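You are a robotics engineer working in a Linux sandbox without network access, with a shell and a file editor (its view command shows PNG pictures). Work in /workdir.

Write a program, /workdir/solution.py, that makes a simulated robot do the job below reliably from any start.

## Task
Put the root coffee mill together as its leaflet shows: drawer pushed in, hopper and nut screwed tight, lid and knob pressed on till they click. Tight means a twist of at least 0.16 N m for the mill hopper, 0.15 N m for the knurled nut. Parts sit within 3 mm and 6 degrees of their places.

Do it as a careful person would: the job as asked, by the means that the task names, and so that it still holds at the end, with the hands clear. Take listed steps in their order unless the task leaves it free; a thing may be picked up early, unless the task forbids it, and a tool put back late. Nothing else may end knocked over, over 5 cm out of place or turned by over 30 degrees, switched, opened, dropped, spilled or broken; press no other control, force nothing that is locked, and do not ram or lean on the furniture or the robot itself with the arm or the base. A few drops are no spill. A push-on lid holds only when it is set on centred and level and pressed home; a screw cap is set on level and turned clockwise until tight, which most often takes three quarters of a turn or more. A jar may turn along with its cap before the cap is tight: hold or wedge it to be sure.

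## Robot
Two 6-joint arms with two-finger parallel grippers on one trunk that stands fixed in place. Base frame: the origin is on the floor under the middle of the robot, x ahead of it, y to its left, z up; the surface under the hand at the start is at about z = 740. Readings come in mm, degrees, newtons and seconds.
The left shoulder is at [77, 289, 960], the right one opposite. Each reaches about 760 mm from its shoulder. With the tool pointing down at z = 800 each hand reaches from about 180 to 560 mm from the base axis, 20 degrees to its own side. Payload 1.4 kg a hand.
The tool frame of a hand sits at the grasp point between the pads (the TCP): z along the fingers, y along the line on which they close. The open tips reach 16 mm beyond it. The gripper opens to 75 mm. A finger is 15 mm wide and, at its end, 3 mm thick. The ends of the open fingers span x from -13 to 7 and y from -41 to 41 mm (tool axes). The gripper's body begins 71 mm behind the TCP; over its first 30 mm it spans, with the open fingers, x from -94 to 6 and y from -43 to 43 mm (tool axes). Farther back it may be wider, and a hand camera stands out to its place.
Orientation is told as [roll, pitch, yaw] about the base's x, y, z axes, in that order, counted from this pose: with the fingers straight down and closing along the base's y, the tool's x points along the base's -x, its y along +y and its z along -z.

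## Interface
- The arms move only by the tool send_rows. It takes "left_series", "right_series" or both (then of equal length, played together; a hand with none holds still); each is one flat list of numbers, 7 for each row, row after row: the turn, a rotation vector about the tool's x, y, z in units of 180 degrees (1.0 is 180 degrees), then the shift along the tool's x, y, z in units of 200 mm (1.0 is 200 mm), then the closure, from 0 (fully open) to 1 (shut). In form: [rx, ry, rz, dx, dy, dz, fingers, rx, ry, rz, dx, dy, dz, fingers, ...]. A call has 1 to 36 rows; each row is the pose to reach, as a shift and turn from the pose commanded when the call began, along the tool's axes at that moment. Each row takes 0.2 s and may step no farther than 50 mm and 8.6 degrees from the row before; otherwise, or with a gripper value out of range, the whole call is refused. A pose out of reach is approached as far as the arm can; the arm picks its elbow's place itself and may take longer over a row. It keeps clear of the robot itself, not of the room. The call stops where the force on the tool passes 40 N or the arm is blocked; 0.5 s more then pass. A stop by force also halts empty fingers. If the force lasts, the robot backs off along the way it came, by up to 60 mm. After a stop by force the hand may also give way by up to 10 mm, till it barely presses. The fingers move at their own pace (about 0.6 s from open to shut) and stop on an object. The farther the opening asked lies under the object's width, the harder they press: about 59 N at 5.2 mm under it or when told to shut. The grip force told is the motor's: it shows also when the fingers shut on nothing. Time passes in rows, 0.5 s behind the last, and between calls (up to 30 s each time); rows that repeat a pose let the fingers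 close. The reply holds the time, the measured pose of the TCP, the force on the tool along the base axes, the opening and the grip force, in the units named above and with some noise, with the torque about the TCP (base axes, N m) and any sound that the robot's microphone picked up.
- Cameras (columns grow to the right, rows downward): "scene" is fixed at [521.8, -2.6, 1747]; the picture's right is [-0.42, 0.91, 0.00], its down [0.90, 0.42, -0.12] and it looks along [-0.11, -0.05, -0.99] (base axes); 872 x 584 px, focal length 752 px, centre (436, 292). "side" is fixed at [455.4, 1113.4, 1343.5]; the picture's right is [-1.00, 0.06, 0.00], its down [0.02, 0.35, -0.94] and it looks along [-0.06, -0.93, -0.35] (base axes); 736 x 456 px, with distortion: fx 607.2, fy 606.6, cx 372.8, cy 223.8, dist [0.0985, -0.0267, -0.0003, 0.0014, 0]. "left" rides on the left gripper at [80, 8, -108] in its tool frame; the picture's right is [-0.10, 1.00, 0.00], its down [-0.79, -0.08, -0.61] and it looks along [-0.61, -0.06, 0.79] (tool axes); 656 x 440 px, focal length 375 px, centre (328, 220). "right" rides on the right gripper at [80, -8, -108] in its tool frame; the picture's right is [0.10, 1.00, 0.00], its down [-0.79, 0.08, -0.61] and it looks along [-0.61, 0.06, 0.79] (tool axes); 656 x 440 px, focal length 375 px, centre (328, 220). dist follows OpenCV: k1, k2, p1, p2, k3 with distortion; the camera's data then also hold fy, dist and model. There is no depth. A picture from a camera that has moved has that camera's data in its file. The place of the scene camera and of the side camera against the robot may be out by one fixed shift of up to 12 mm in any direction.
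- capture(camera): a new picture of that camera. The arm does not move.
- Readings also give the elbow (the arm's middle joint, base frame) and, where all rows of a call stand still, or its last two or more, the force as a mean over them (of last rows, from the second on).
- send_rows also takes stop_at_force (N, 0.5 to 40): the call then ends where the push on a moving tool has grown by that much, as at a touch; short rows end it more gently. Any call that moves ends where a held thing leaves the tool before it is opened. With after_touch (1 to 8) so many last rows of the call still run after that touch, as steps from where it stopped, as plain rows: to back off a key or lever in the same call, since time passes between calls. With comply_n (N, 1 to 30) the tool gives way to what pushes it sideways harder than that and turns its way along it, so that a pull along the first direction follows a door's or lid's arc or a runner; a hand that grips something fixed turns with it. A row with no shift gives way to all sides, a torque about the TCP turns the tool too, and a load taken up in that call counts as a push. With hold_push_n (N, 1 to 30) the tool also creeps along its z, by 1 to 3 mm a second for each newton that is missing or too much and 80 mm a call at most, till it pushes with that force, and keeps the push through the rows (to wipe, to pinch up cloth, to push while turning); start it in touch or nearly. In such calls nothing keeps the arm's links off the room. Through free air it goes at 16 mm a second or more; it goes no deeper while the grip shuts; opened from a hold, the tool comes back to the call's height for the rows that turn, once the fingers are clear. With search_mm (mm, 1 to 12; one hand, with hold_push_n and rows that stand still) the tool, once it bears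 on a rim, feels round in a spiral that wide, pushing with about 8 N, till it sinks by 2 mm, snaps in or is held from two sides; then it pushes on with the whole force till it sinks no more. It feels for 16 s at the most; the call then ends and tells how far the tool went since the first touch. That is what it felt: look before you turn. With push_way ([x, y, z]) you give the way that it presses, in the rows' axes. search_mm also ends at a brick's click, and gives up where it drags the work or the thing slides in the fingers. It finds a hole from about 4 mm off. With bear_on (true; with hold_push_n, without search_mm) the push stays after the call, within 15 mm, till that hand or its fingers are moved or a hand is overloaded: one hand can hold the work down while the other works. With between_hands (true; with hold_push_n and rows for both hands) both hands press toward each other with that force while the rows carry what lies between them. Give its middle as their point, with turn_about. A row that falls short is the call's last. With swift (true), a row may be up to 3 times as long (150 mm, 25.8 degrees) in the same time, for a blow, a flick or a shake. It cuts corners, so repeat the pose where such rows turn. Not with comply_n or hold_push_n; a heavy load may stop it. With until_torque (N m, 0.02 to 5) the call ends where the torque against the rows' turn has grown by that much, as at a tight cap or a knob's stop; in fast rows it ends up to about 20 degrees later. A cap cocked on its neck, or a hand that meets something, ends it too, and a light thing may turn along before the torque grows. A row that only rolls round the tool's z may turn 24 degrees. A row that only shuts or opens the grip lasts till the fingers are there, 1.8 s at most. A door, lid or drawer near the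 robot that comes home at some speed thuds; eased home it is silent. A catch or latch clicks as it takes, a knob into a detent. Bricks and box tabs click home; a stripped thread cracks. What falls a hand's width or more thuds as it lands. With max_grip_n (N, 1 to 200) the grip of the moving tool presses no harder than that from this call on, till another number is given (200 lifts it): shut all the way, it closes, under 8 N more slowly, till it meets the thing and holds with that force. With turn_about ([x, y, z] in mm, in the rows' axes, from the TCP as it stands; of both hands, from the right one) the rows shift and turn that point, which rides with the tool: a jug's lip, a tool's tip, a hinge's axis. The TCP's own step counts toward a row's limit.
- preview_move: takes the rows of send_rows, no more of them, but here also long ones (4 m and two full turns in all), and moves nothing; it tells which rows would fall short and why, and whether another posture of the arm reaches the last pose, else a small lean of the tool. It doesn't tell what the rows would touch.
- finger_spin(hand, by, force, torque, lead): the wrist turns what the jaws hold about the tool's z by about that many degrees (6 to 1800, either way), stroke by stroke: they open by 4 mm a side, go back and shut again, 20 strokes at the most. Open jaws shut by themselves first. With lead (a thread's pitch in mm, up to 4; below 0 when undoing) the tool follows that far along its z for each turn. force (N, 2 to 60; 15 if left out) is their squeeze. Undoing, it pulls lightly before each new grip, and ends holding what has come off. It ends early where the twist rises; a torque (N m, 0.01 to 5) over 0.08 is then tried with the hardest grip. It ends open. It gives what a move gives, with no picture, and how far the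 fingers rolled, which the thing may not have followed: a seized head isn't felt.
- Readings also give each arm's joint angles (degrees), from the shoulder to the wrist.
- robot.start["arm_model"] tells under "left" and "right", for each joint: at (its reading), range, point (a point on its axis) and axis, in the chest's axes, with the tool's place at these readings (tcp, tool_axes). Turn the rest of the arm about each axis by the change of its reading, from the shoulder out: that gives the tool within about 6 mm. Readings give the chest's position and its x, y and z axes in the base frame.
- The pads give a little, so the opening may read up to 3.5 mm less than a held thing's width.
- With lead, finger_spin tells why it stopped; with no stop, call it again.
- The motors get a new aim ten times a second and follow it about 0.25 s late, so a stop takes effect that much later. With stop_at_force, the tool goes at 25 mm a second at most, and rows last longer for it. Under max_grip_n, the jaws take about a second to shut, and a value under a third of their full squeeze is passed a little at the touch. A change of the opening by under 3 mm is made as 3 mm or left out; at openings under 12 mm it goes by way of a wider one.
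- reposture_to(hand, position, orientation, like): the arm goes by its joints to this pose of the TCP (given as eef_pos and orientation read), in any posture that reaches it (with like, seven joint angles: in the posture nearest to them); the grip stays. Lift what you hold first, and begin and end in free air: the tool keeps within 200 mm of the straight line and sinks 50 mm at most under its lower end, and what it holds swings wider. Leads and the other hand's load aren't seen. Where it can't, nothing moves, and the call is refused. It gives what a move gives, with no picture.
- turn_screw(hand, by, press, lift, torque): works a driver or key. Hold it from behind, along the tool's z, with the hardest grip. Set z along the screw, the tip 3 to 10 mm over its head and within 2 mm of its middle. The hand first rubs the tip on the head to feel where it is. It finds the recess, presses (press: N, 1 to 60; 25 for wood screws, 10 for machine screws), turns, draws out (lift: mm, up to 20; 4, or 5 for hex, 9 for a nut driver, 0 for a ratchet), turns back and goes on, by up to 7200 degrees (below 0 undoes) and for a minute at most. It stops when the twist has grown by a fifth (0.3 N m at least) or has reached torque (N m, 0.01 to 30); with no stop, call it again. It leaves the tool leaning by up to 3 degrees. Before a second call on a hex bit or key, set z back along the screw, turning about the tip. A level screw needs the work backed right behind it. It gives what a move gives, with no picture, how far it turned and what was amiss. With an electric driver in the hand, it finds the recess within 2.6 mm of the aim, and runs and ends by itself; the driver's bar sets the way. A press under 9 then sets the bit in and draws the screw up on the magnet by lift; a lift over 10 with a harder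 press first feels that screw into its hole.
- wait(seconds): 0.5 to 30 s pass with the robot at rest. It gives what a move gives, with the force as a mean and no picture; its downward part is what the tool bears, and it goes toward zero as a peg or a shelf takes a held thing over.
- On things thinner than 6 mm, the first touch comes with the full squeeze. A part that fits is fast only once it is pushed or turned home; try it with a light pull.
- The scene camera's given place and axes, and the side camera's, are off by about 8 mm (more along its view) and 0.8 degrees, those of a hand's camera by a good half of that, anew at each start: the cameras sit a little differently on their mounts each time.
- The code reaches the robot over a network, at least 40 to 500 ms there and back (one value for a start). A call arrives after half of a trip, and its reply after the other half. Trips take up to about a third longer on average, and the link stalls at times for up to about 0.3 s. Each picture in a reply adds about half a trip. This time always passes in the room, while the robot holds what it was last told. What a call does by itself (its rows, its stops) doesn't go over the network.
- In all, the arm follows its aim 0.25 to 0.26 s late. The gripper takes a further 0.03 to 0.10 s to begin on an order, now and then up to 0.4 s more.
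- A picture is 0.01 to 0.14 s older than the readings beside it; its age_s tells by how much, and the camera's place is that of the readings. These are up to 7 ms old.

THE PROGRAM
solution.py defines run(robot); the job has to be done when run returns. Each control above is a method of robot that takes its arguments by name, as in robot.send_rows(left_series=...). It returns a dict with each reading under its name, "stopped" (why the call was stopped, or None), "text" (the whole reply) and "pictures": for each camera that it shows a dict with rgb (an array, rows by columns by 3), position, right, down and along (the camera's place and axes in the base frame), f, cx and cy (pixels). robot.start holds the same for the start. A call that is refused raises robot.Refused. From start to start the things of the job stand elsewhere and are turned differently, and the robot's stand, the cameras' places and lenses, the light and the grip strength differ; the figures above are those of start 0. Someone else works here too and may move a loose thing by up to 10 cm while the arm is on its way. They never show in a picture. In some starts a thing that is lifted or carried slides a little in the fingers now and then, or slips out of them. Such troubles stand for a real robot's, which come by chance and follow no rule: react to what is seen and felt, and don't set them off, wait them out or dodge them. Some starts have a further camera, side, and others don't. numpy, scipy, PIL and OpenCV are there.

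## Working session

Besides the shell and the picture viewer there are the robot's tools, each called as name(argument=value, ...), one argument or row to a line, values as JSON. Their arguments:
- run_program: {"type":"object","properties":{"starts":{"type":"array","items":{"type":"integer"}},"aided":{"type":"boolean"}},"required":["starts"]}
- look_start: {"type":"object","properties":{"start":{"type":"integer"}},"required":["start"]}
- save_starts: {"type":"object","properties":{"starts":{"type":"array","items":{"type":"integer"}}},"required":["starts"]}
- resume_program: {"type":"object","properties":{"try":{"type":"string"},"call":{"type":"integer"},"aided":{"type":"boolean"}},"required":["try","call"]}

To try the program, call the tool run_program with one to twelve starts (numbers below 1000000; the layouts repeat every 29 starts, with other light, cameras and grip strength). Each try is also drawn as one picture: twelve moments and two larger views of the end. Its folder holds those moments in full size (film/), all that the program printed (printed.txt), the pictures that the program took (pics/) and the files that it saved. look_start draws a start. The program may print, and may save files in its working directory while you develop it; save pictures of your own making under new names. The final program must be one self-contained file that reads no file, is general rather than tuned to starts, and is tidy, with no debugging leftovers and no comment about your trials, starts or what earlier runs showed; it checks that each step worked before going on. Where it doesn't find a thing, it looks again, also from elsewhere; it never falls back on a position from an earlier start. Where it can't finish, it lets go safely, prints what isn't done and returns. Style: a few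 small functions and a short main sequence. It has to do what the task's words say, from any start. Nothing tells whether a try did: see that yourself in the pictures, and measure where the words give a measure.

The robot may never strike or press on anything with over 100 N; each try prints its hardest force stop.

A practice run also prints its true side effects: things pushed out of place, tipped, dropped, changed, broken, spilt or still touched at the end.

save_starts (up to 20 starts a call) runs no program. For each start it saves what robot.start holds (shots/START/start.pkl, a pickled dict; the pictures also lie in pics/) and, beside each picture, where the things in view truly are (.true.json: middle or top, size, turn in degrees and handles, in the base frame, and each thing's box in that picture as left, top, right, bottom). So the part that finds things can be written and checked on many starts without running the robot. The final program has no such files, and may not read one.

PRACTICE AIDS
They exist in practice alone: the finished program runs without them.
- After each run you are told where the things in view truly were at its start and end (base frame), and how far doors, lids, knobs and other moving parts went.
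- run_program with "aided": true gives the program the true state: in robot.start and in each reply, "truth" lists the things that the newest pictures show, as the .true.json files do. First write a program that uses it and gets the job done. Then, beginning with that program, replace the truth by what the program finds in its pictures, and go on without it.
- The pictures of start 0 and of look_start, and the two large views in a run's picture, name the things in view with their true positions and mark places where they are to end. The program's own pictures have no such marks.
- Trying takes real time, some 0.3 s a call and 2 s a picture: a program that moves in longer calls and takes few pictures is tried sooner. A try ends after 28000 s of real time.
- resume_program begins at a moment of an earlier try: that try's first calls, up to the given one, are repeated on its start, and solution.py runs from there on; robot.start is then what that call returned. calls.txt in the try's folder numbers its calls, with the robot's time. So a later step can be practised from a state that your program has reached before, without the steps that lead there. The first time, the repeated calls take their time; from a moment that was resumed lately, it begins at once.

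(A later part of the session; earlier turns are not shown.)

```bash
cd /workdir; cat src/1_geometry.py src/2_shapes.py
```

```text
"""Assembles the root coffee mill.

The scene camera finds the mill and its parts. The hand cameras fit edge models of them, which
also tells how far each arm truly is from its readings. Lengths are in mm, angles in degrees.
"""
from collections import Counter
from contextlib import suppress
from dataclasses import dataclass
from itertools import product
from operator import itemgetter

import cv2
import numpy as np
from numpy.linalg import inv, norm
from scipy.spatial.transform import Rotation

TABLE = 740.0
UP = np.array([0, 0, 1.0])
first = itemgetter(0)


class Trouble(Exception):
    """A step did not work."""


class OutOfReach(Trouble):
    """There is no way for an arm to look at a place."""


# ---------------------------------------------------------------- frames and kinematics

def shift(x=0.0, y=0.0, z=0.0):
    """4x4 translation; takes arrays too."""
    xyz = np.stack(np.broadcast_arrays(x, y, z), -1)
    pose = np.tile(np.eye(4), xyz.shape[:-1] + (1, 1))
    pose[..., :3, 3] = xyz
    return pose


def shift_by(vectors):
    return shift(*np.moveaxis(vectors, -1, 0))


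def spin(axis, angle):
    """4x4 rotation about 'x', 'y' or 'z'; takes an array of angles too."""
    i, j = {'x': (1, 2), 'y': (2, 0), 'z': (0, 1)}[axis]
    angle = np.radians(angle)
    pose = np.tile(np.eye(4), angle.shape + (1, 1))
    pose[..., i, i] = pose[..., j, j] = np.cos(angle)
    pose[..., j, i], pose[..., i, j] = np.sin(angle), -np.sin(angle)
    return pose


def from_vector(vector):
    """Pose from a shift and a rotation vector."""
    pose = shift(*vector[:3])
    pose[:3, :3] = Rotation.from_rotvec(vector[3:], degrees=True).as_matrix()
    return pose


def to_vector(pose):
    return np.concatenate([pose[..., :3, 3], Rotation.from_matrix(pose[..., :3, :3]).as_rotvec(degrees=True)], -1)


def difference(goal, pose):
    """Shift and turn from a pose to a goal, in base axes."""
    return np.concatenate([(goal - pose)[..., :3, 3], to_vector(goal @ inv(pose))[..., 3:]], -1)


def apply(pose, points):
    return np.asarray(points) @ np.swapaxes(pose[..., :3, :3], -1, -2) + pose[..., None, :3, 3]


def upright(x, y, z=TABLE, yaw=0.0):
    return shift(x, y, z) @ spin('z', yaw)


def bearing(vector):
    return np.degrees(np.arctan2(vector[..., 1], vector[..., 0]))


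def yaw_of(pose):
    return bearing(pose[..., :2, 0])


def tilt_of(pose):
    return np.degrees(np.arccos(np.clip(pose[..., 2, 2], -1, 1)))


def stands(pose):
    return tilt_of(pose) < 25


def wrap(angle, period=360):
    return (angle + period / 2) % period - period / 2


DOWN = spin('y', 180)
SHOULDER = {'left': np.array([60.0, 300.0, 960.0]), 'right': np.array([60.0, -300.0, 960.0])}
UPPER_ARM, FOREARM, STRAIGHT_ELBOW = 264.0, np.hypot(245, 60), 13.76
WRIST, WRIST_TO_TCP = 74.1, shift(44, 0, 166.2)
JOINT_LOW = np.array([-140, -80, 26, -87, -87, -117])    # with a straighter elbow, friction reads as a large force
JOINT_HIGH = np.array([140, 115, 170, 87, 87, 117])


def forward(side, q):
    """TCP pose at these six joint angles."""
    q = np.moveaxis(q, -1, 0)
    return (shift(*SHOULDER[side]) @ spin('z', q[0]) @ shift(20) @ spin('y', q[1]) @ shift(z=UPPER_ARM)
            @ spin('y', q[2] - 90) @ shift(245, 0, 60) @ spin('y', q[3] - 90) @ shift(z=-WRIST)
            @ spin('x', q[4]) @ spin('z', -q[5]) @ DOWN @ WRIST_TO_TCP)


def inverse(side, pose):
    """Joint angles for TCP poses; an elbow under STRAIGHT_ELBOW tells how far a pose is out of reach."""
    wrist = (pose @ inv(WRIST_TO_TCP))[..., :3, 3] - SHOULDER[side]
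    base = bearing(wrist)
    local = spin('z', -base) @ pose
    lean = np.arctan2(local[..., 0, 2], -local[..., 2, 2])
    out = norm(wrist[..., :2], axis=-1) - 20 - WRIST * np.sin(lean)
    up = wrist[..., 2] + WRIST * np.cos(lean)
    cosine = (out ** 2 + up ** 2 - UPPER_ARM ** 2 - FOREARM ** 2) / (2 * UPPER_ARM * FOREARM)
    bend = np.arccos(np.clip(cosine, -1, 1))
    shoulder = np.degrees(np.arctan2(out, up) - np.arctan2(FOREARM * np.sin(bend), UPPER_ARM + FOREARM * np.cos(bend)))
    elbow = np.degrees(bend) + STRAIGHT_ELBOW - 100 * np.maximum(cosine - 1, 0)
    hand = spin('y', np.degrees(lean)) @ local
    return np.stack([base, shoulder, elbow, 180 - shoulder - elbow - np.degrees(lean),
                     np.degrees(np.arcsin(np.clip(local[..., 1, 2], -1, 1))),
                     np.degrees(np.arctan2(hand[..., 0, 1], -hand[..., 0, 0]))], -1)


def room_to_limits(q):
    return np.minimum(q - JOINT_LOW, JOINT_HIGH - q).min(-1)


# ---------------------------------------------------------------- shapes of the things

@dataclass
class Box:
    colour: str
    x: tuple
    y: tuple
    z: tuple

    def corners(self):
        return np.array([(x, y, z) for x in self.x for y in self.y for z in self.z], float)

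    def hides(self, points, rays):
        low, high = np.array([self.x, self.y, self.z]).T
        a, b = (low + 0.12 - points) / rays, (high - 0.12 - points) / rays
        return np.maximum(np.minimum(a, b).max(1), 0) < np.minimum(np.maximum(a, b).min(1), 1)

    def holds(self, points):
        low, high = np.array([self.x, self.y, self.z]).T
        return ((points > low) & (points < high)).all(1)

    def distance(self, points):
        low, high = np.array([self.x, self.y, self.z]).T
        return signed_distance(np.maximum(low - points, points - high))

    def edges(self, eye):
        corners = self.corners()
        return [line(corners[i], corners[i | bit]) for bit in (1, 2, 4) for i in range(8) if not i & bit]


@dataclass
class Round:
    """A cylinder, tube or cone about z. rims names its sharp circles: b(ottom), t(op), h(ole), u(nderside's hole)."""
    colour: str
    z: tuple
    radius: tuple
    rims: str = ''
    hole: float = 0.0
    x: float = 0.0

    def corners(self):
        return np.vstack([circle(r, z, self.x, 24)[:, :3] for r, z in zip(self.radius, self.z)])

    def hides(self, points, rays):
        flat, along = points[:, :2] - (self.x, 0), rays[:, :2]
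        a, b = ((z - points[:, 2]) / rays[:, 2] for z in (self.z[0] + 0.12, self.z[1] - 0.12))
        enter, leave = np.maximum(np.minimum(a, b), 0), np.minimum(np.maximum(a, b), 1)
        nearest = np.clip(-(flat * along).sum(1) / (along ** 2).sum(1), enter, np.maximum(enter, leave))
        hit, widest = False, 0
        for t in (nearest, enter, leave):
            radius = norm(flat + along * t[:, None], axis=1)
            hit |= radius < np.interp(points[:, 2] + t * rays[:, 2], self.z, self.radius) - 0.2
            widest = np.maximum(widest, radius)
        return (enter < leave) & hit & (widest > self.hole + 0.12)

    def distance(self, points):
        x, y, z = points.T
        return signed_distance(np.c_[np.hypot(x - self.x, y) - max(self.radius),
                                     np.maximum(self.z[0] - z, z - self.z[1])])

    def edges(self, eye):
        (z0, z1), (r0, r1) = self.z, self.radius
        rims = {'b': (r0, z0), 't': (r1, z1), 'h': (self.hole, z1), 'u': (self.hole, z0)}
        found = [circle(*rims[rim], self.x) for rim in self.rims]
        cosine = (r0 + (r1 - r0) * (eye[2] - z0) / (z1 - z0)) / np.hypot(eye[0] - self.x, eye[1])
        for sign in (-1, 1) if abs(cosine) < 1 else ():
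            angle = np.arctan2(eye[1], eye[0] - self.x) + sign * np.arccos(cosine)
            ends = [(self.x + r * np.cos(angle), r * np.sin(angle), z) for r, z in zip(self.radius, self.z)]
            found.append(line(*ends))
        return found


@dataclass
class Placed:
    """A whole shape as one solid of a larger shape."""
    shape: list
    pose: np.ndarray

    def hides(self, points, rays):
        return hidden(points, (points + rays)[0], [(self.shape, self.pose)])

    def edges(self, eye):
        edges = outline(self.shape, apply(inv(self.pose), [eye])[0])
        return [np.c_[apply(self.pose, edges[:, :3]), edges[:, 3:] @ self.pose[:3, :3].T]]


def signed_distance(beyond):
    return norm(np.maximum(beyond, 0), axis=1) + np.minimum(beyond.max(1), 0)


def corners_of(shape):
    return np.vstack([solid.corners() for solid in shape])


def middle_of(shape):
    corners = corners_of(shape)
    return (corners.min(0) + corners.max(0)) / 2


def resting(shape, place, turns):
    """Poses of a shape that rests on the table with its middle over a place, turned like these poses."""
    poses = shift_by(-turns[..., :3, 3]) @ turns @ shift_by(-middle_of(shape))
    return shift(*place[:2], TABLE - apply(poses, corners_of(shape))[..., 2].min(-1)) @ poses


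def line(a, b, step=1.5):
    """Points along a line, each with its direction."""
    a, b = np.array(a, float), np.array(b, float)
    count = max(2, int(norm(b - a) / step))
    points = a + np.outer((np.arange(count) + 0.5) / count, b - a)
    return np.c_[points, np.tile((b - a) / norm(b - a), (count, 1))]


def circle(radius, z, x=0.0, count=None):
    angle = np.linspace(0, 2 * np.pi, count or int(4.5 * radius + 8), endpoint=False)
    cos, sin = np.cos(angle), np.sin(angle)
    return np.c_[x + radius * cos, radius * sin, z + 0 * cos, -sin, cos, 0 * cos]


def lathe(colour, profile):
    """A smooth body from (z, radius) pairs."""
    return [Round(colour, (z0, z1), (r0, r1)) for (z0, r0), (z1, r1) in zip(profile, profile[1:])]


def hidden(points, eye, things):
    """Which points the (shape, pose) pairs hide from the eye."""
    result = np.zeros(len(points), bool)
    for shape, pose in things:
        local = apply(inv(pose), points)
        rays = apply(inv(pose), [eye]) - local + 1e-7
        for solid in shape:
            result |= solid.hides(local, rays)
    return result


def outline(shape, eye):
    """Edge points of a shape with their directions; seams between flush boxes are left out."""
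    boxes = [solid for solid in shape if isinstance(solid, Box)]
    found = [edge for solid in shape if not isinstance(solid, Box) for edge in solid.edges(eye)]
    if boxes:
        edges = np.vstack([edge for box in boxes for edge in box.edges(eye)])
        a, b = np.roll(edges[:, 3:], 1, 1) * 0.05, np.roll(edges[:, 3:], 2, 1) * 0.05
        filled = sum(np.any([box.holds(edges[:, :3] + step) for box in boxes], 0).astype(int)
                     for step in (a + b, a - b, b - a, -a - b))
        found.append(edges[filled % 2 == 1])
    return np.vstack(found)


BODY = [Box('wood', (-53.9, 53.9), (-53.9, 53.9), (0, 7.6)), Box('wood', (-44, 44), (-26, 26), (7.6, 11.2)),
        Box('wood', (-44, 44), (-44, -26), (7.6, 70.4)), Box('wood', (-44, 44), (26, 44), (7.6, 70.4)),
        Box('wood', (-44, -34), (-26, 26), (11.2, 45.2)), Box('wood', (-44, 44), (-26, 26), (45.2, 70.4)),
        Box('wood', (44, 44.2), (-25.3, 25.3), (52, 63.7)), Box('wood', (-50, 50), (-50, 50), (70.4, 80)),
        Round('steel', (80, 87.9), (23.05, 23.05), 'th', 19.2)]
LUGS = [Box('iron', (-11, 11), (-75, -53), (0, 2)), Box('iron', (-11, 11), (53, 75), (0, 2))]
BLOCK = [Box('wood', (-28, 28), (-28, 28), (0, 16.7))]
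LEAFLET, LEAFLET_LEAN = [Box('paper', (-150, 0), (-210, 210), (0, 320))], spin('y', -34)
TRUNK = [Box('dark', (-410, 410), (-100, 140), (0, 153)), *(Round('dark', (153, 280), (58, 58), x=x) for x in (-300, 300))]
TRUNK_POSE = upright(60, 0, yaw=90)
PARKED_ARMS = [Box('dark', y, (-170, 60), (150, 560)) for y in ((-720, -230), (230, 720))]
PIN = 65.5    # from the spindle to the crank's pin
TEETH = 18    # of the burr
SHAPES = {
    'drawer': [Box('wood', (-49, 25.2), (-25, -21.5), (0, 30)), Box('wood', (-49, 25.2), (21.5, 25), (0, 30)),
               Box('wood', (-49, -45.2), (-21.5, 21.5), (0, 30)), Box('wood', (-45.2, 25.2), (-21.5, 21.5), (0, 3.5)),
               Box('wood', (25.2, 31.7), (-29, 29), (0, 35.6)), Round('gold', (13, 23), (6.5, 6.5), x=42)],
    'spindle': [Round('steel', (0, 16.4), (4, 4), 'b'), Round('steel', (16.4, 34), (12.3, 7.3), 'bt'),
                Round('steel', (34, 89.3), (6, 6), 'bt'), Box('steel', (-3.6, 3.6), (-3.6, 3.6), (89.3, 95.4)),
                Round('steel', (96.2, 102.3), (2.9, 2.9), 'b'), Round('steel', (102.3, 103.5), (2.9, 2), 't')],
    'burr': [Round('iron', (0, 16), (18.9, 18.9), 'bthu', 14.9)],
    'hopper': [Round('red', (0, 20), (29, 29), 'bu', 23.3), Round('red', (20, 50), (29, 29), 'th', 26)],
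    'lid': [Round('iron', (0, 4.7), (25.6, 25.6), 'bu', 22), Round('iron', (4.7, 8.7), (29, 29), 'btu', 6.3),
            Round('iron', (8.7, 17.7), (13, 13), 'bth', 6.3)],
    'spacer': [Round('steel', (0, 9), (11.1, 11.1), 'bthu', 7.1)],
    'crank': [Box('iron', (-10, -3.85), (-10, 10), (0, 7.8)), Box('iron', (3.85, 10), (-10, 10), (0, 7.8)),
              Box('iron', (-3.85, 3.85), (-10, -3.85), (0, 7.8)), Box('iron', (-3.85, 3.85), (3.85, 10), (0, 7.8)),
              Box('iron', (10, 74), (-6.2, 6.2), (0.9, 6.9)), Round('steel', (6.9, 22), (3, 3), 'b', x=PIN),
              Round('steel', (22, 25.5), (3, 2), 't', x=PIN)],
    'nut': [Round('gold', (0, 10.8), (12.4, 12.4), 'btu', 3.3), Round('gold', (10.8, 13), (8.9, 7.8), 'b'),
            *lathe('gold', [(13, 7.8), (15.5, 5.6), (17, 1.5)])],
    'knob': [Round('red', (0, 6), (8.7, 10.4), 'bu', 3.3),
             *lathe('red', [(6, 10.4), (12, 12.2), (17, 12.5), (21, 12), (24, 11.4), (27, 9.2), (29.2, 3)])],
}

# One finger as the hand camera sees it, in tool axes, y counted from its pad.
FINGER = np.array([(-46, 2, -30), (-7.9, -0.3, 13.1), (4.6, 0.3, 16.2), (6, 2.6, 15.3), (5.9, 7.5, -11.8),
                   (6.2, 23.2, -50.3), (6.2, 24, -70), (6.2, 0, -70), (-60, 0, -45)])
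RAIL = np.array([(x, y, z) for x in (7, -10) for y in (-70, 70) for z in (-56, -90)])
SHUT_HAND = [Box('dark', (-20, 7), (-7, 7), (-5, 16)), Box('dark', (-47, 7), (-16, 16), (-30, -5)),
             Box('dark', (-94, 7), (-25, 25), (-55, -30)), Box('dark', (-94, 7), (-47, 47), (-260, -55)),
             Box('dark', (7, 108), (-25, 25), (-140, -95))]
MOUNT = {side: shift(79.85, 7.95 * sign, -108.2) @ spin('z', 90 + 5.6 * sign) @ spin('x', -37.72)
         for side, sign in (('left', 1), ('right', -1))}


def fingers(gap):
    return [(FINGER + (0, gap / 2, 0)) * (1, sign, 1) for sign in (-1, 1)]


def hand_points(gap, mount):
    """Points on the hand in tool axes, and the room that each needs."""
    levels = np.array([-15, -7, 2, 12, 22, 32, 42, 52])
    front, thick = np.interp(levels, (-15, 30, 52), (-9, -47, -92)), np.interp(levels, (-15, 12, 52), (3.5, 7.5, 24))
    finger = [(x, sign * (gap / 2 + y), -z) for z, far, outer in zip(levels, front, thick) for sign in (-1, 1)
              for x in np.linspace(6, far, int(3 - far / 14)) for y in (0, outer)]
    palm = [(x, y, -71) for x in np.linspace(-94, 6, 7) for y in np.linspace(-45, 45, 7)]
    wrist = [circle(radius, z, -44, 12)[:, :3] for radius, z in ((45, -100), (35, -140), (50, -190), (50, -240))]
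    stalk, camera = [(x, 0, -118) for x in range(0, 80, 10)], apply(mount, [(0, 0, -12)])
    groups = (finger, 1.0), (np.vstack([palm, *wrist]), 4.0), (stalk, 10.0), (camera, 25.0)
    return np.vstack([group for group, _ in groups]), np.concatenate([[room] * len(group) for group, room in groups])
```

```bash
cd /workdir; cat src/4_arm.py src/6_plan.py
```

```text
# ---------------------------------------------------------------- the arms

ROW_LIMIT = np.array([45.0, 8.0])
STIFFNESS = np.array([80, 80, 80, 10, 10, 10.0])    # N m per radian
# How far the arm may be from its readings: six joint offsets and the shift of its base.
ERROR_SPREAD = np.array([2, 2, 2, 2, 2, 2, 15, 15, 3.0])


def jacobian(function, x):
    """How a pose follows the entries of x, in base axes."""
    return difference(function(x + 1e-3 * np.eye(len(x))), function(x)).T / 1e-3


def step_sizes(poses):
    """Length and turn of each step of a path."""
    steps = to_vector(inv(poses[:-1]) @ poses[1:])
    return np.c_[norm(steps[:, :3], axis=1), norm(steps[:, 3:], axis=1)]


def sag(q):
    """How far the command has to lie beyond the joints to hold them at these angles."""
    upper_arm, hand = np.sin(np.radians([q[..., 1], q[..., 1:4].sum(-1)]))[..., None]
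    return upper_arm * (0, -0.66, 0, 0, 0, 0) + hand * (0, 0, 0, -0.5, 0, 0) + (0, 0.15, -0.25, 0.15, 0, 0)


def resample(path, marks, places):
    return np.stack([np.interp(places, marks, joint) for joint in path.T], -1)


class Arm:
    """An arm with its readings, the estimate of its errors, and moves that make up for its friction."""

    def __init__(self, robot, side):
        self.robot, self.side = robot, side
        self.errors, self.doubt = np.zeros(len(ERROR_SPREAD)), np.diag(ERROR_SPREAD ** 2)
        self.closure, self.mount, self.clicks = 0.0, MOUNT[side], 0
        self.read(robot.start)
        self.seen_at = self.command = self.q
        self.command_doubt, self.cut_short, self.mishaps = 0.1, None, []

    def read(self, reply):
        side = self.side
        sign = 1 if side == 'right' else -1
        q = np.delete(reply[side + '_joint angles'], 2) * (sign, 1, 1, 1, -sign, sign) + (0, 0, 0, 0, 90 * sign, 0)
        follow = jacobian(lambda angles: forward(side, angles), q)[:3]
        missing = reply[side + '_eef_pos'] - forward(side, q)[:3, 3]
        self.q = q + follow.T @ np.linalg.solve(follow @ follow.T + np.eye(3), missing)
        self.gap, self.twist, self.reply = reply[side + '_finger_gap'], reply[side + '_ft_torque'][2], reply
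        self.clicks += any(sound in str(reply.get('heard')) for sound in ('snap', 'click'))

    def pose_at(self, q, errors=None):
        """True TCP pose at these joint readings."""
        errors = self.errors if errors is None else errors
        return shift(*errors[..., 6:9].T) @ forward(self.side, q + errors[..., :6])

    def joints_for(self, poses):
        return inverse(self.side, shift(*-self.errors[6:9]) @ poses) - self.errors[:6]

    @property
    def pose(self):
        return self.pose_at(self.q)

    @property
    def rest(self):
        """The command that keeps the arm where it is."""
        return self.q + sag(self.q)

    def play(self, aims, **options):
        """Commands joint angles, one row each unless they lie too far apart. Tells why if the call is cut short."""
        aims = np.vstack([self.command, aims])
        marks = np.r_[0, np.cumsum(np.ceil((step_sizes(forward(self.side, aims)) / ROW_LIMIT).max(1) + 1e-6))]
        poses = forward(self.side, resample(aims, marks, np.arange(marks[-1] + 1)))
        self.command = aims[-1]
        for begin in range(0, len(poses) - 1, 36):
            moves = to_vector(inv(poses[begin]) @ poses[begin + 1:begin + 37])
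            rows = np.c_[moves[:, 3:] / 180, moves[:, :3] / 200, np.full(len(moves), self.closure)]
            self.read(self.robot.send_rows(**{self.side + '_series': rows.ravel().tolist()}, **options))
            if self.reply['stopped'] or 'out of reach' in self.reply['text']:
                self.command, self.command_doubt = self.rest, 4.0
                self.cut_short = self.reply['stopped'] or 'out of reach'
                return self.cut_short
        return None

    def tremor(self, rows):
        """A fading to and fro of the command, about as wide as the joints' friction, which keeps them from sticking."""
        reach = norm(self.pose[:2, 3] - SHOULDER[self.side][:2])
        fading = np.interp(np.arange(rows), (rows - 13, rows - 2, rows - 1), (1.3, 0.9, 0))
        signs = (-1.0) ** (np.arange(rows)[::-1] + 1 >> 1)
        return np.outer(fading * signs, (0.35, 0.5 + 0.0021 * reach, -0.95, 0.85, 0.75, 0.55))

    def follow(self, path, speed=30.0, free=True):
        """Follows joint angles at so many mm a row. A move that ends free shows where the command truly is."""
        if self.cut_short and not self.play(self.command + self.tremor(10)):
            self.command, self.cut_short = self.rest, None
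        path = np.vstack([self.command, path + sag(np.array(path))])
        path = resample(path, np.arange(len(path)), np.linspace(0, len(path) - 1, 4 * len(path) - 3))
        marks = np.r_[0, np.cumsum((step_sizes(forward(self.side, path)) / (speed, speed / 4.5)).max(1) + 1e-6)]
        count = int(marks[-1]) + 2
        pace = np.r_[np.minimum(np.minimum(np.arange(count), np.arange(count)[::-1]) + 1, 3), np.zeros(12)]
        aims = resample(path, marks, marks[-1] * np.cumsum(pace) / pace.sum())
        rows = len(aims) if speed < 15 else 13
        aims[-rows:] += self.tremor(rows)
        if self.play(aims):
            raise Trouble(f'the {self.side} arm did not arrive: {self.cut_short}')
        self.command_doubt += 0.03 ** 2 + (0.005 * abs(path[-1] - path[0]).max()) ** 2
        if free:
            miss = self.rest - self.command
            self.command_doubt += 0.3 * max(np.mean(miss ** 2) - 0.3 ** 2, 0)
            share = self.command_doubt / (self.command_doubt + 0.3 ** 2)
            self.command, self.command_doubt = self.command + share * miss, (1 - share) * self.command_doubt

    def move(self, goal, point=np.eye(4), speed=8.0, free=True):
        """Moves a frame on the tool straight to a goal."""
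        start = self.pose @ point
        way = to_vector(inv(start) @ goal)
        poses = np.array([start @ from_vector(way * share) for share in np.linspace(0.2, 1, 5)])
        path = self.joints_for(poses @ inv(point))
        if room_to_limits(path[-1]) < -3:
            raise Trouble(f'a pose is out of reach of the {self.side} arm')
        self.follow(path, speed, free)

    def raised(self, pose, heights, elbow=38):
        """Joint angles with a pose lifted by these heights, drawn in where the elbow would get too straight."""
        outward = pose[:2, 3] - SHOULDER[self.side][:2]
        pull = -np.outer(outward / norm(outward), np.arange(0, 300, 2))
        q = self.joints_for(shift(*pull, np.array(heights)[:, None]) @ pose)
        elbow = max(min(self.joints_for(pose)[2] - 0.1, elbow), JOINT_LOW[2])
        return np.clip(q[np.arange(len(q)), (q[..., 2] >= elbow).argmax(1)], JOINT_LOW, JOINT_HIGH)

    def lift(self, height, over=None):
        """Rises slowly to a height over a pose, by default the present one."""
        over = self.pose if over is None else over
        self.follow(self.raised(over, np.linspace((self.pose - over)[2, 3], height, 6)[1:], 0), speed=8)

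    def is_at(self, goal, within, point=np.eye(4)):
        """Whether a frame on the tool is at a goal: sideways, in height and in angle."""
        error = difference(goal, self.pose @ point)
        return norm(error[:2]) < within[0] and abs(error[2]) < within[1] and norm(error[3:]) < within[2]

    def settle(self, goal, within):
        for count in range(4):
            if not self.is_at(goal, within):
                self.move(goal)
            if count and not self.is_at(goal, (8, 12, 6)):
                self.command_doubt = 4.0
                raise Trouble(f'the {self.side} hand is held up')

    def preload(self, force, point=np.eye(4)):
        """How far the command must lie beyond the joints for a frame on the tool to push with a force."""
        levers = jacobian(lambda q: self.pose_at(q) @ point, self.q)[:3] * np.degrees(1e-3)
        return np.degrees(force @ levers / STIFFNESS)

    def lean(self, force, point):
        """Pushes with a frame on the tool, trembling so that it does not stick."""
        if self.play(self.rest + self.preload(force, point) + self.tremor(12)):
            raise Trouble(f'the {self.side} arm was stopped: {self.cut_short}')

    def relax(self):
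        """Takes the strain out of a hand that is in touch."""
        self.play(np.linspace(self.command, self.rest, 4)[1:])

    def set_gap(self, gap, **options):
        self.closure = float(np.clip(1 - gap / 75, 0, 1))
        self.play([self.command] * 2, **options)

    def reluctance(self, poses):
        """A cost for TCP poses that are like those at which something went wrong."""
        return sum(4 * np.exp(-((poses - pose)[..., :3, :] ** 2).sum(-2) @ (12, 12, 12, 60.0 ** -2))
                   for pose in self.mishaps)

    def look(self):
        """A picture of the hand camera, placed by the present estimate."""
        view = HandView(self.robot.capture(camera=self.side)['pictures'][self.side], self.mount, self.gap)
        view.pose = self.pose @ self.mount
        return view

    def calibrate_camera(self):
        """Finds how the camera sits on the hand from the outline of the fingers."""
        view = View(self.robot.capture(camera=self.side)['pictures'][self.side], MOUNT[self.side])
        edges = np.vstack([line(a, b) for finger in fingers(self.gap) for a, b in zip(finger[:5], finger[1:6])])
        found = fit(view, edges, np.eye(4), spread(4.5, 3, 5.5, 0.25, 0.25, 0.25))
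        self.mount = inv(found.pose) @ MOUNT[self.side]
        return found.support

    def appearance(self, pose):
        """How a thing at this pose seems to move with each of the arm's errors."""
        moved = self.pose @ inv(self.pose_at(self.q, self.errors + 1e-3 * np.eye(len(self.errors)))) @ pose
        return to_vector(inv(pose) @ moved).T / 1e-3

    def doubt_of(self, pose):
        follow = self.appearance(pose)
        return follow @ self.doubt @ follow.T

    def observe(self, view, shape, pose, freedom, others=(), guess=None, least=0.3):
        """Fits a thing that is at this pose but for its freedom, and corrects the errors, the view and that pose.

        Returns None if the picture does not confirm the thing.
        """
        travelled, self.seen_at = min(abs(self.q - self.seen_at).max(), 60), self.q
        self.doubt[:6, :6] += np.eye(6) * (0.07 ** 2 + (0.01 * travelled) ** 2)
        found = fit(view, shape, pose if guess is None else guess, self.doubt_of(pose) + freedom, others)
        if found.support < least:
            return None
        in_tool, start, offset = inv(self.pose) @ found.pose, self.errors, np.zeros(6)
        noise = inv(found.certainty / 3 + 1e-4 * np.eye(6))
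        for _ in range(3):
            follow, now = self.appearance(pose), pose @ from_vector(offset)
            gain = inv(follow @ self.doubt @ follow.T + freedom + noise)
            miss = to_vector(inv(now) @ self.pose @ in_tool) + follow @ (self.errors - start) + offset
            self.errors, offset = start + self.doubt @ follow.T @ gain @ miss, freedom @ gain @ miss
        self.doubt -= self.doubt @ follow.T @ gain @ follow @ self.doubt
        view.pose = self.pose @ self.mount
        return pose @ from_vector(offset)


# ---------------------------------------------------------------- choosing grips and ways

# Leans of the hand as (pitch about its closing line, tilt of that line).
LEANS = np.array([(pitch, 0) for pitch in np.arange(-30, 61, 7.5)])
FINE_LEANS = np.array([(pitch, tilt) for pitch in np.arange(-35, 63, 2.5) for tilt in (-12, 0, 12)])
TIPPINGS = np.array([spin('x', roll) @ spin('y', dip) for roll in range(-45, 46, 15) for dip in range(-115, 116, 5)])
RELEASES = (-64, 66, 18), (-54, 60, 9), (-36, 60, 1), (-26, 46, 1), (-16, 36, 1)    # the hand's pitch from, to; fall
TOPPLING = {'lid': 76, 'burr': 52, 'spacer': 52, 'nut': 48, 'drawer': 45, 'hopper': 40}    # tilts from which parts fall upright
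CAPS, FIRST_STROKE = ('hopper', 'nut'), 45
DRAWER_GRIP_STOP = shift(29, 0, 1.8)    # this far from its home the fingers have to let the drawer go
ARRIVAL = {'spindle': 100, 'knob': 194}    # heights at which parts arrive over their homes, if not over the spindle
OVER_SPINDLE = 184
FINGERTIP = shift(-8, 0, 13)
IN_THE_WAY, DETOUR = 8.0, 2.5


@dataclass(frozen=True)
class Hold:
    """Where the fingertips take a part: height over its base, width there, place along its x, and headings."""
    tip: float
    width: float
    x: float = 0.0
    headings: tuple = (0,)
    fits: bool = True    # whether the part can be fitted with this hold, or only moved
    cost: float = 0.0

    @property
    def opening(self):
        return min(self.width + 14, 75)

    def tools(self, leans):
        """TCP poses in the part's frame, for each lean toward each heading."""
        pitch, tilt = np.repeat(leans, len(self.headings), 0).T
        tip = self.tip + self.width / 2 * abs(np.sin(np.radians(tilt)))
        corner = np.where(pitch < -10, -8.5, 6), 0, np.where(pitch < -10, 13.5, 16)
        ahead = np.where(pitch < -10, -3, 5 - pitch / 9)
        return (shift(self.x, 0, tip) @ spin('z', np.tile(self.headings, len(leans))) @ spin('x', tilt) @ shift(-ahead)
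                @ spin('y', -pitch) @ DOWN @ inv(shift(*corner)))


HOLDS = {'drawer': [Hold(10, 58, 28.7, (0, 180)), Hold(25.5, 6, 28.7, (90, 270)), Hold(18, 4, -47, (90, 270), False),
                    Hold(16, 50, -33, (0, 180), False)],
         'spindle': [Hold(55, 12)], 'burr': [Hold(7, 38)], 'hopper': [Hold(22, 58), Hold(35, 58, fits=False)],
         'lid': [Hold(10.5, 26)], 'spacer': [Hold(1.5, 22)], 'nut': [Hold(3.5, 25)], 'knob': [Hold(11, 24)],
         'crank': [Hold(1, 20, 0, (0, 180)), Hold(9.5, 6, 65.5, (90, 270), False)]}
WAISTS = {'drawer': slice(4), 'spindle': slice(2, 3), 'crank': slice(4, 5)}    # solids to take when they lie


def grips(name, pose, leans):
    """Holds with their TCP poses in the part's frame. A part that lies is taken across its level axes, or a bit askew."""
    if stands(pose):
        return [(hold, hold.tools(leans)) for hold in HOLDS[name]]
    found, waist = [], SHAPES[name][WAISTS.get(name, slice(None))]
    on_its_head = name not in KEYED and tilt_of(pose) > 165
    for axis, skew in product((1, 2), (0,) if on_its_head else (0, 22)):
        frame = inv(pose) @ upright(*apply(pose, [middle_of(waist)])[0, :2], yaw=bearing(pose[:3, axis]) - 90)
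        _, across, up = apply(inv(frame), corners_of(waist)).T
        if abs(pose[2, axis]) < 0.35 and np.ptp(corners_of(SHAPES[name])[:, axis]) < 62:
            headings = tuple(range(0, 360, 15) if on_its_head else {-skew, skew, 180 - skew, 180 + skew})
            tip = max(up.mean() - 6, up.max() - 25, 1.5)
            hold = Hold(tip, np.ptp(across), 0, headings, name == 'spindle' and not skew, skew / 3)
            found.append((hold, frame @ hold.tools(leans[leans[:, 1] == 0])))
    return found


def twins(name, step=15):
    """The turns that leave a standing part as it was."""
< truncated lines 285-382 >
...direct(self, name):
        """The best carry from the table to the seat."""
        best = Carry()
        for arm, hold, tools, taking in self.takings(name, LEANS):
            if hold.fits:
                seating, seats = self.rate_seating(name, arm, hold, tools)
                k = np.argmin(taking + seating)
                best = cheapest([best, Carry(taking[k] + seating[k], name, arm, hold, tools[k], seats[k], True)])
        return best

    def free_spots(self, name, keep_free):
        """Bare places on the table for a part, the handiest first."""
        bench, shape = self.bench, SHAPES[name]
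        size = norm(corners_of(shape) - middle_of(shape), axis=1).max()
        spots, bare = bench.bare_spots()
        around = spots[:, None] + circle(size, 5, count=8)[:, :3]
        room = np.min([distance.min(1) for _, distance in bench.distances(around, [name])], 0)
        free = norm(spots[:, None, :2] - keep_free[:, :2], axis=2).min(1, initial=1e3)
        margin = 8 if stands(bench.loose[name]) else 28
        spots = spots[(bare > size + margin) & (room > margin + 8) & (free > size + 15)]
        reach = np.min([norm(spots[:, :2] - SHOULDER[arm.side][:2], axis=1) for arm in self.arms], 0)
        order = np.argsort(abs(reach - 380) + 0.5 * norm(spots - bench.loose[name][:3, 3], axis=1))
        return spots[order[::len(order) // 50 + 1]]

    def rate_later(self, name, poses, seatings):
        """Cost of the way to the seat from where a part would stand, turned in each of the yaws."""
        costs = [self.rate_held(name, arm, hold, poses @ tools[cost < 30, None], 3 * UP) + cost[cost < 30, None]
                 for arm, hold, tools, cost in seatings]
        return np.vstack(costs).min(0 if name in KEYED else None, initial=30)

    def rate_lying(self, name, poses):
        """A guess of the work that is left with a part let go like this: it is best taken leaning toward its foot."""
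        hands = shift_by(poses[..., :3, 3]) @ spin('z', bearing(poses[..., :2, 2])) @ spin('y', 30) @ DOWN
        reach, tilt = np.max([room_to_limits(arm.joints_for(hands)) for arm in self.arms], 0), tilt_of(poses)
        lying = (tilt > TOPPLING.get(name, 25)) * (8 + np.clip(6 - reach / 5, 0, 10))
        return lying + np.interp(tilt, (0, 86, 98, 180), (0, 17, 32, 48))

    def tipped(self, name, arm, hold, tools):
        """For each grip, the turns in which the hand can let a part go, as it lies or nearer upright, and how far it falls."""
        pose = self.bench.loose[name]
        if stands(pose):
            return np.tile(np.eye(4), (len(tools), 1, 1, 1)), np.zeros((len(tools), 1))
        turns = TIPPINGS @ (spin('z', 90 - bearing((pose @ tools)[:, :2, 1])) @ pose)[:, None]
        hands = resting(SHAPES[name], (0, 0), turns) @ tools[:, None]
        pitch = np.degrees(np.arctan2(-hands[..., 2, 0], -hands[..., 2, 2]))
        falls = np.maximum(3 - table_room(hands, hand_points(hold.opening, arm.mount)), 0) * (tilt_of(TIPPINGS) > 1)
        cost = tilt_of(turns) + np.degrees(np.arcsin(abs(TIPPINGS[:, 2, 1]))) / 2 + falls / 2
        picks = [(cost + 999 * ((pitch < low) | (pitch > high) | (falls > most))).argmin(1) for low, high, most in RELEASES]
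        picks = np.c_[(np.full(len(tools), tilt_of(TIPPINGS).argmin()), *picks * (name != 'spindle'))]
        return tuple(options[np.arange(len(tools))[:, None], picks] for options in (turns, falls))

    def aside(self, name, keep_free):
        """The best carry to a bare spot, counting the later way from there to the seat."""
        shape, lies, best, takings = SHAPES[name], not stands(self.bench.loose[name]), Carry(), []
        for arm, hold, tools, cost in self.takings(name, FINE_LEANS, 4):
            some = slice(None, None, len(tools) // 16 + 1) if lies else slice(12)
            takings.append((arm, hold, tools[some], cost[some], *self.tipped(name, arm, hold, tools[some])))
        seatings = [] if lies else self.seatings(name)
        for count, spot in enumerate(self.free_spots(name, keep_free) if takings else ()):
            later = 0 if lies else self.rate_later(name, resting(shape, spot, yaws()), seatings)
            for arm, hold, tools, taking, turns, falls in takings:
                goals = shift(z=falls[..., None]) @ resting(shape, spot, yaws() @ turns[:, :, None])
                cost = (taking[:, None, None] + self.rate_held(name, arm, hold, goals @ tools[:, None, None])
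                        + DETOUR + later + lies * self.rate_lying(name, goals) + falls[..., None] / 6)
                k = np.unravel_index(cost.argmin(), cost.shape)
                best = cheapest([best, Carry(cost[k], name, arm, hold, tools[k[0]], goals[k])])
            if count > 10 and best.cost < count:
                break
        return best

    def blockers(self, carry):
        """The loose parts in the way of a carry, and the points near the table that it needs free."""
        bench, hand = self.bench, hand_points(carry.hold.opening, carry.arm.mount)
        way = self.seats(carry.name)[1] if carry.fits else 3 * UP
        poses = np.array([bench.loose[carry.name], carry.goal, shift(*way / 2) @ carry.goal, shift(*way) @ carry.goal])
        room, points = bench.room(poses @ carry.tool, hand), np.vstack(apply(poses @ carry.tool, hand[0]))
        return {thing for thing in bench.loose if room[thing].min() < 0}, points[points[:, 2] < TABLE + 60]

    def hemmed_in(self, name):
        """Whether a loose part will be hard to take once the mill is built up, and harder than now."""
        bench, costs = self.bench, []
        loose, fitted = bench.loose, bench.fitted
        if name == 'spindle' or name in bench.doubtful or norm((loose[name] - bench.mill)[:2, 3]) > 150:
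            return False
        earlier = list(HOMES)[:min(list(HOMES).index(name), 6)]
        for bench.fitted in ({thing: bench.home(thing) for thing in earlier}, fitted):
            bench.loose = {thing: loose[thing] for thing in (name, 'spindle') if thing not in bench.fitted}
            costs.append(min((cost[0] for *_, cost in self.takings(name, FINE_LEANS, 4)), default=np.inf))
        bench.loose = loose
        return costs[0] > max(costs[1] + 1, 7)

    def next_carry(self, name):
        """What to move next so that a part gets to its seat: the part itself, or what is in its way."""
        bench, keep_free = self.bench, np.zeros((0, 3))
        if name == 'drawer':
            keep_free = apply(bench.mill, [(x, y, 12) for x in range(55, 170, 10) for y in range(-30, 31, 10)])
        in_front = {thing for thing, room in bench.distances(keep_free) if thing in bench.loose and (room < 8).any()}
        early = next(filter(self.hemmed_in, list(bench.loose)), None) if name == 'spindle' else None
        carry, waiting = self.aside(early, keep_free) if early else self.direct(name), [early or name]
        if carry.cost > self.after_detour(name) and not early and not (name == 'spindle' and stands(bench.loose[name])):
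            carry = cheapest([carry, self.aside(name, keep_free)])
        while carry.cost < np.inf:
            blockers, points = self.blockers(carry)
            blockers = (blockers | (in_front if carry.fits else set())) - {'spindle', *waiting}
            if not blockers:
                return carry
            waiting.append(min(blockers))
            keep_free = np.vstack([keep_free, points])
            carry = self.aside(waiting[-1], keep_free)
        raise Trouble(f'there is no way to take the {waiting[-1]}')

    def regrip(self, name):
        """The best way to take hold of a part again that sits on the mill."""
        pose = self.bench.fitted[name]
        goals, hold = upright(*pose[:3, 3], yaw_of(pose)) @ twins(name), HOLDS[name][0]
        tools, options = hold.tools(LEANS), []
        for arm in self.arms:
            cost = self.rate_held(name, arm, hold, goals @ tools[:, None], 25 * UP)
            tool, goal = np.unravel_index(cost.argmin(), cost.shape)
            options.append(Carry(cost.min(), name, arm, hold, tools[tool], goals[goal], True))
        if cheapest(options).cost == np.inf:
            raise Trouble(f'there is no way to take the {name} again')
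        return cheapest(options)

    def drawer_push(self):
        """The arm and the TCP pose with which open fingertips touch the shut drawer beside its knob."""
        mill = self.bench.mill
        pitch, turn = (grid.ravel() for grid in np.meshgrid(range(30, 61, 5), (0, -15, 15)))
        tools = mill @ upright(50.5, 0, 30, 180 + turn) @ spin('y', -pitch) @ DOWN @ inv(FINGERTIP)
        cost = np.array([self.rate(arm, tools, 30, 32 * mill[:3, 0], ['drawer']) + abs(turn) / 5 for arm in self.arms])
        if cost.min() == np.inf:
            raise Trouble('there is no way to push the drawer')
        arm, tool = np.unravel_index(cost.argmin(), cost.shape)
        return self.arms[arm], tools[tool]

    def rate_turning(self, name):
        """TCP poses in the frame of a cap's home by lean and heading, and their cost for each arm."""
        hold = HOLDS[name][0]
        tools = yaws() @ hold.tools(LEANS[LEANS[:, 0] >= 0])[:, None]
        poses = self.bench.home(name) @ tools
        return tools, np.array([self.rate_held(name, arm, hold, poses, 20 * UP) for arm in self.arms])

    def widest_stroke(self, tools, cost):
        steps = np.arange(2, 9)
        along = np.array([np.roll(cost, step, -1) for step in range(steps[-1] + 1)])
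        total = np.array([(along[:step + 1].mean(0) + along[:step + 1].max(0)) / 2 + 30 / step for step in steps])
        step, arm, lean, heading = np.unravel_index(total.argmin(), total.shape)
        return Stroke(total.min(), self.arms[arm], tools[lean, heading], 15 * steps[step])

    def stroke(self, name):
        stroke = self.widest_stroke(*self.rate_turning(name))
        if stroke.cost == np.inf:
            raise Trouble(f'there is no way to turn the {name}')
        return stroke

    def crank_stop(self):
        """A stroke for the nut, and a pose in which the other hand's shut fingers stand in the crank's way."""
        bench, (tools, turning) = self.bench, self.rate_turning('nut')
        place, turn, pitch = (grid.ravel() for grid in np.meshgrid(range(0, 360, 12), (-25, 0, 25), (60, 72, 84)))
        places = upright(*bench.fitted['crank'][:3, 3], yaw_of(bench.fitted['crank']) + place)
        stops = [places @ upright(60, aside, 13, 180 + turn) @ spin('y', -pitch) @ DOWN for aside in (10, -20)]
        costs = np.array([self.rate(arm, stops[0], 0, 30 * UP, ['crank']) + abs(turn) / 15 for arm in self.arms])
        costs[:, abs(wrap(place + 9)) < 30] = np.inf
        points = apply(bench.home('nut') @ tools, hand_points(HOLDS['nut'][0].opening, self.arms[0].mount)[0])
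        best = Stroke(np.inf, None, None, 0), None
        for other, stop in np.argwhere(costs < 7):
            local = np.vstack([apply(inv(poses[stop]), points.reshape(-1, 3)) for poses in stops])
            room = np.min([solid.distance(local) for solid in SHUT_HAND], 0).reshape(2, *points.shape[:3]).min((0, 3))
            cost = turning + costs[other, stop] + np.where(room < 12, np.inf, 4 * np.maximum(1 - room / 30, 0))
            cost[other] = np.inf
            best = min(best, (self.widest_stroke(tools, cost), stops[0][stop]), key=lambda option: option[0].cost)
        if best[1] is None:
            raise Trouble('there is no way to hold the crank')
        return best

    def handy_crank_direction(self):
        """The direction of the crank, from the leaflet's, in which the knob is best pressed on."""
        bench, crank, costs = self.bench, self.bench.fitted['crank'], {}
        for angle in range(-180, 180, 15):
            bench.fitted['crank'] = bench.about_axis(angle) @ bench.mill @ HOMES['crank']
            costs[angle] = min(self.direct('knob').cost, self.after_detour('knob')) + abs(angle) / 150
        bench.fitted['crank'] = crank
        return min(costs, key=costs.get)

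    def headroom(self, arm, pose, least):
        """How high the hand has to be over a pose to stay well clear of the mill from there on up."""
        heights, bench = least + np.arange(0, 120, 10), self.bench
        room = bench.room(shift(z=heights) @ pose, hand_points(arm.gap, arm.mount))
        cramped = np.min([room[thing] for thing in ('mill', *bench.fitted)], 0) < 12
        return heights[cramped].max(initial=least - 10) + 10

    def route(self, arm, goal, load):
        """Joint path up, across and down to a pose, as low as leaves room; load are the held part's points."""
        points, needed = hand_points(arm.gap, arm.mount)
        hand = np.vstack([points, load]), np.r_[needed, np.ones(len(load))]
        ends, best = (arm.pose, goal), (-np.inf, None)
        for level, elbow in product(max(end[2, 3] for end in ends) + np.arange(0, 281, 20), (38, 0)):
            up, down = (arm.raised(end, np.linspace(0, level - end[2, 3], 6), elbow) for end in ends)
            path = np.vstack([up[1:-1], np.linspace(up[-1], down[-1], 30), down[-2::-1]])
            poses = arm.pose_at(np.vstack([arm.q, path]))
            room = np.min([*self.bench.room(poses, hand).values(), apply(poses, hand[0])[..., 2].min(1) - TABLE - 30], 0)
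            gone = np.r_[0, np.cumsum(step_sizes(poses) @ (1, 2))]
            wanted = np.minimum(np.minimum(room[0] + 0.12 * gone, room[-1] + 0.12 * (gone[-1] - gone)), 18)
            best = max(best, ((room - wanted).min(), path), key=first)
            if best[0] > -2:
                break
        return best[1]

    def viewpoint(self, arm, target, distance, without=(), side=0):
        """The steepest pose from which the hand camera has a free view of a point, turned by about side."""
        heading = bearing(target - SHOULDER[arm.side])
        turn, pitch, far = (grid.ravel() for grid in np.meshgrid(range(-60, 61, 15), range(-20, 60, 5), (1, 1.3, 1.6)))
        poses = spin('z', heading + turn) @ spin('y', -pitch) @ DOWN
        aimed = apply(poses @ arm.mount, far[:, None, None] * distance * np.array([0, -0.2, 1]))[:, 0]
        poses = shift_by(target - aimed) @ poses
        room = np.min(list(self.bench.room(poses, hand_points(arm.gap, arm.mount)).values()), 0)
        q = arm.joints_for(poses)
        good = (room > 22) & (room_to_limits(q) > 5) & (poses[:, 2, 3] > TABLE + 70)
        cost = abs(pitch) / 30 + abs(turn - side) / 30 + 2 * far + np.maximum(50 - q[:, 2], 0) / 15
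        wary = 22 + 1.5 * np.sqrt(np.trace(arm.doubt_of(shift_by(target))[:3, :3]))
        cost += arm.reluctance(poses) + 10 * np.maximum(1 - room / wary, 0)
        around = target + circle(15, 0, count=8)[:, :3]
        covered = [hidden(around, eye, self.bench.things(without).values()).mean()
                   for eye in (poses[good] @ arm.mount)[:, :3, 3]]
        if not covered:
            raise OutOfReach(f'the {arm.side} hand cannot look there')
        return poses[good][np.argmin(cost[good] + 8 * np.array(covered))]
```

```bash
cd /workdir; sed -n 66,172p src/6_plan.py
```

```text
def twins(name, step=15):
    """The turns that leave a standing part as it was."""
    return yaws(None if name in KEYED else 360, step)


@dataclass
class Carry:
    """A way to take a part and put it down: the TCP pose in the part's frame, and the part's goal."""
    cost: float = np.inf
    name: str = ''
    arm: Arm = None
    hold: Hold = None
    tool: np.ndarray = None
    goal: np.ndarray = None
    fits: bool = False    # whether the goal is on the mill


@dataclass
class Stroke:
    """A way to turn a cap: the TCP pose in the frame of its home where a stroke begins, and the angle."""
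    cost: float
    arm: Arm
    tool: np.ndarray
    angle: float


def cheapest(options):
    return min(options, key=lambda option: option.cost, default=Carry())


class Planner:
    """Rates grips and ways by the arms' reach and the room around the hand."""

    def __init__(self, bench, arms):
        self.bench, self.arms = bench, arms

    def nearest_arm(self, place):
        return min(self.arms, key=lambda arm: norm(place[:2] - SHOULDER[arm.side][:2]))

    def rate(self, arm, poses, gap, way, without):
        """Cost of TCP poses and of a straight way from them."""
        poses = np.array([shift(*share * np.array(way)) @ poses for share in np.linspace(0, 1, int(norm(way) / 45) + 2)])
        q = arm.joints_for(poses)
        reach, q = room_to_limits(q).min(0), q[0]
        cost = ((q[..., 4] / 70) ** 2 + (q[..., 5] / 110) ** 2 + 4 * np.maximum(1 - reach / 24, 0) ** 2
                + np.maximum(80 - q[..., 2], 0) / 40 + arm.reluctance(poses[0]) + np.where(reach < 3, np.inf, 0))
        for thing, room in self.bench.room(poses[:, reach >= 3], hand_points(gap, arm.mount), without).items():
            room = room.min(0) + 5 * (thing == 'leaflet')
            cramped = 2 * np.maximum(1 - room / 8, 0) ** 2
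            if thing in self.bench.loose and thing != 'spindle':
                cost[reach >= 3] += np.where(room < 0, IN_THE_WAY, cramped)
            else:
                cramped *= (room < 0) | (thing not in self.bench.fitted)
                cost[reach >= 3] += np.where(room < -8, np.inf, cramped + 1.5 * np.maximum(-2 - room, 0) ** 2)
        return cost

    def rate_held(self, name, arm, hold, poses, way=(0, 0, 3)):
        """Cost of holding a part with the TCP at these poses; a steep hand sees and works best."""
        pitch, tilt = np.degrees(np.arcsin(np.clip([-poses[..., 2, 0], poses[..., 2, 1]], -1, 1)))
        return self.rate(arm, poses, hold.opening, way, [name]) + (pitch / 35) ** 2 + (pitch < -1) + (tilt / 24) ** 2

    def seats(self, name):
        """Poses in which a part can be fitted, and the way to where it arrives."""
        home = self.bench.home(name)
        if name == 'drawer':
            return (home @ DRAWER_GRIP_STOP)[None], 60 * home[:3, 0]
        way = (ARRIVAL.get(name, OVER_SPINDLE) + TABLE - home[2, 3]) * UP
        return home @ (yaws(360, 90) if name == 'crank' else twins(name)), way

    def rate_seating(self, name, arm, hold, tools):
        """For each grip, the cost of its best seat and that seat. A cap is turned at once."""
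        seats, way = self.seats(name)
        cost = self.rate_held(name, arm, hold, seats @ tools[:, None], way)
        cost = np.mean([np.roll(cost, turn, 1) for turn in range(FIRST_STROKE // 15 + 1 if name in CAPS else 1)], 0)
        return cost.min(1), seats[cost.argmin(1)]

    def seatings(self, name):
        """For each arm and hold that can fit a standing part: the TCP poses in its frame, and their costs."""
        options = [(arm, hold, hold.tools(LEANS)) for arm in self.arms for hold in HOLDS[name] if hold.fits]
        return [(*option, self.rate_seating(name, *option)[0]) for option in options]

    def after_detour(self, name):
        """About what fitting a part costs if it is first set down at a handy place."""
        return min(cost.min() for *_, cost in self.seatings(name)) + 2 * DETOUR

    def takings(self, name, leans, step=15):
        """For each arm and hold, the TCP poses in the part's frame that can take it, and their costs."""
        pose = self.bench.loose[name]
        turns = twins(name, step) if stands(pose) else np.eye(4)[None]
        way = (22 if name == 'spindle' and stands(pose) else 3) * UP
        for hold, tools in grips(name, pose, leans):
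            for arm in self.arms:
                cost = np.vstack([self.rate_held(name, arm, hold, pose @ turns @ some[:, None], way)
                                  for some in np.array_split(tools, len(tools) // 20 + 1)])
                cost += hold.cost + 15 * abs((pose @ tools)[:, 2, 1:2])
                order = np.argsort(cost.min(1))[:np.isfinite(cost.min(1)).sum()]
                if len(order):
                    yield arm, hold, (turns[cost.argmin(1)] @ tools)[order], cost.min(1)[order]

    def direct(self, name):
        """The best carry from the table to the seat."""
        best = Carry()
        for arm, hold, tools, taking in self.takings(name, LEANS):
            if hold.fits:
                seating, seats = self.rate_seating(name, arm, hold, tools)
```

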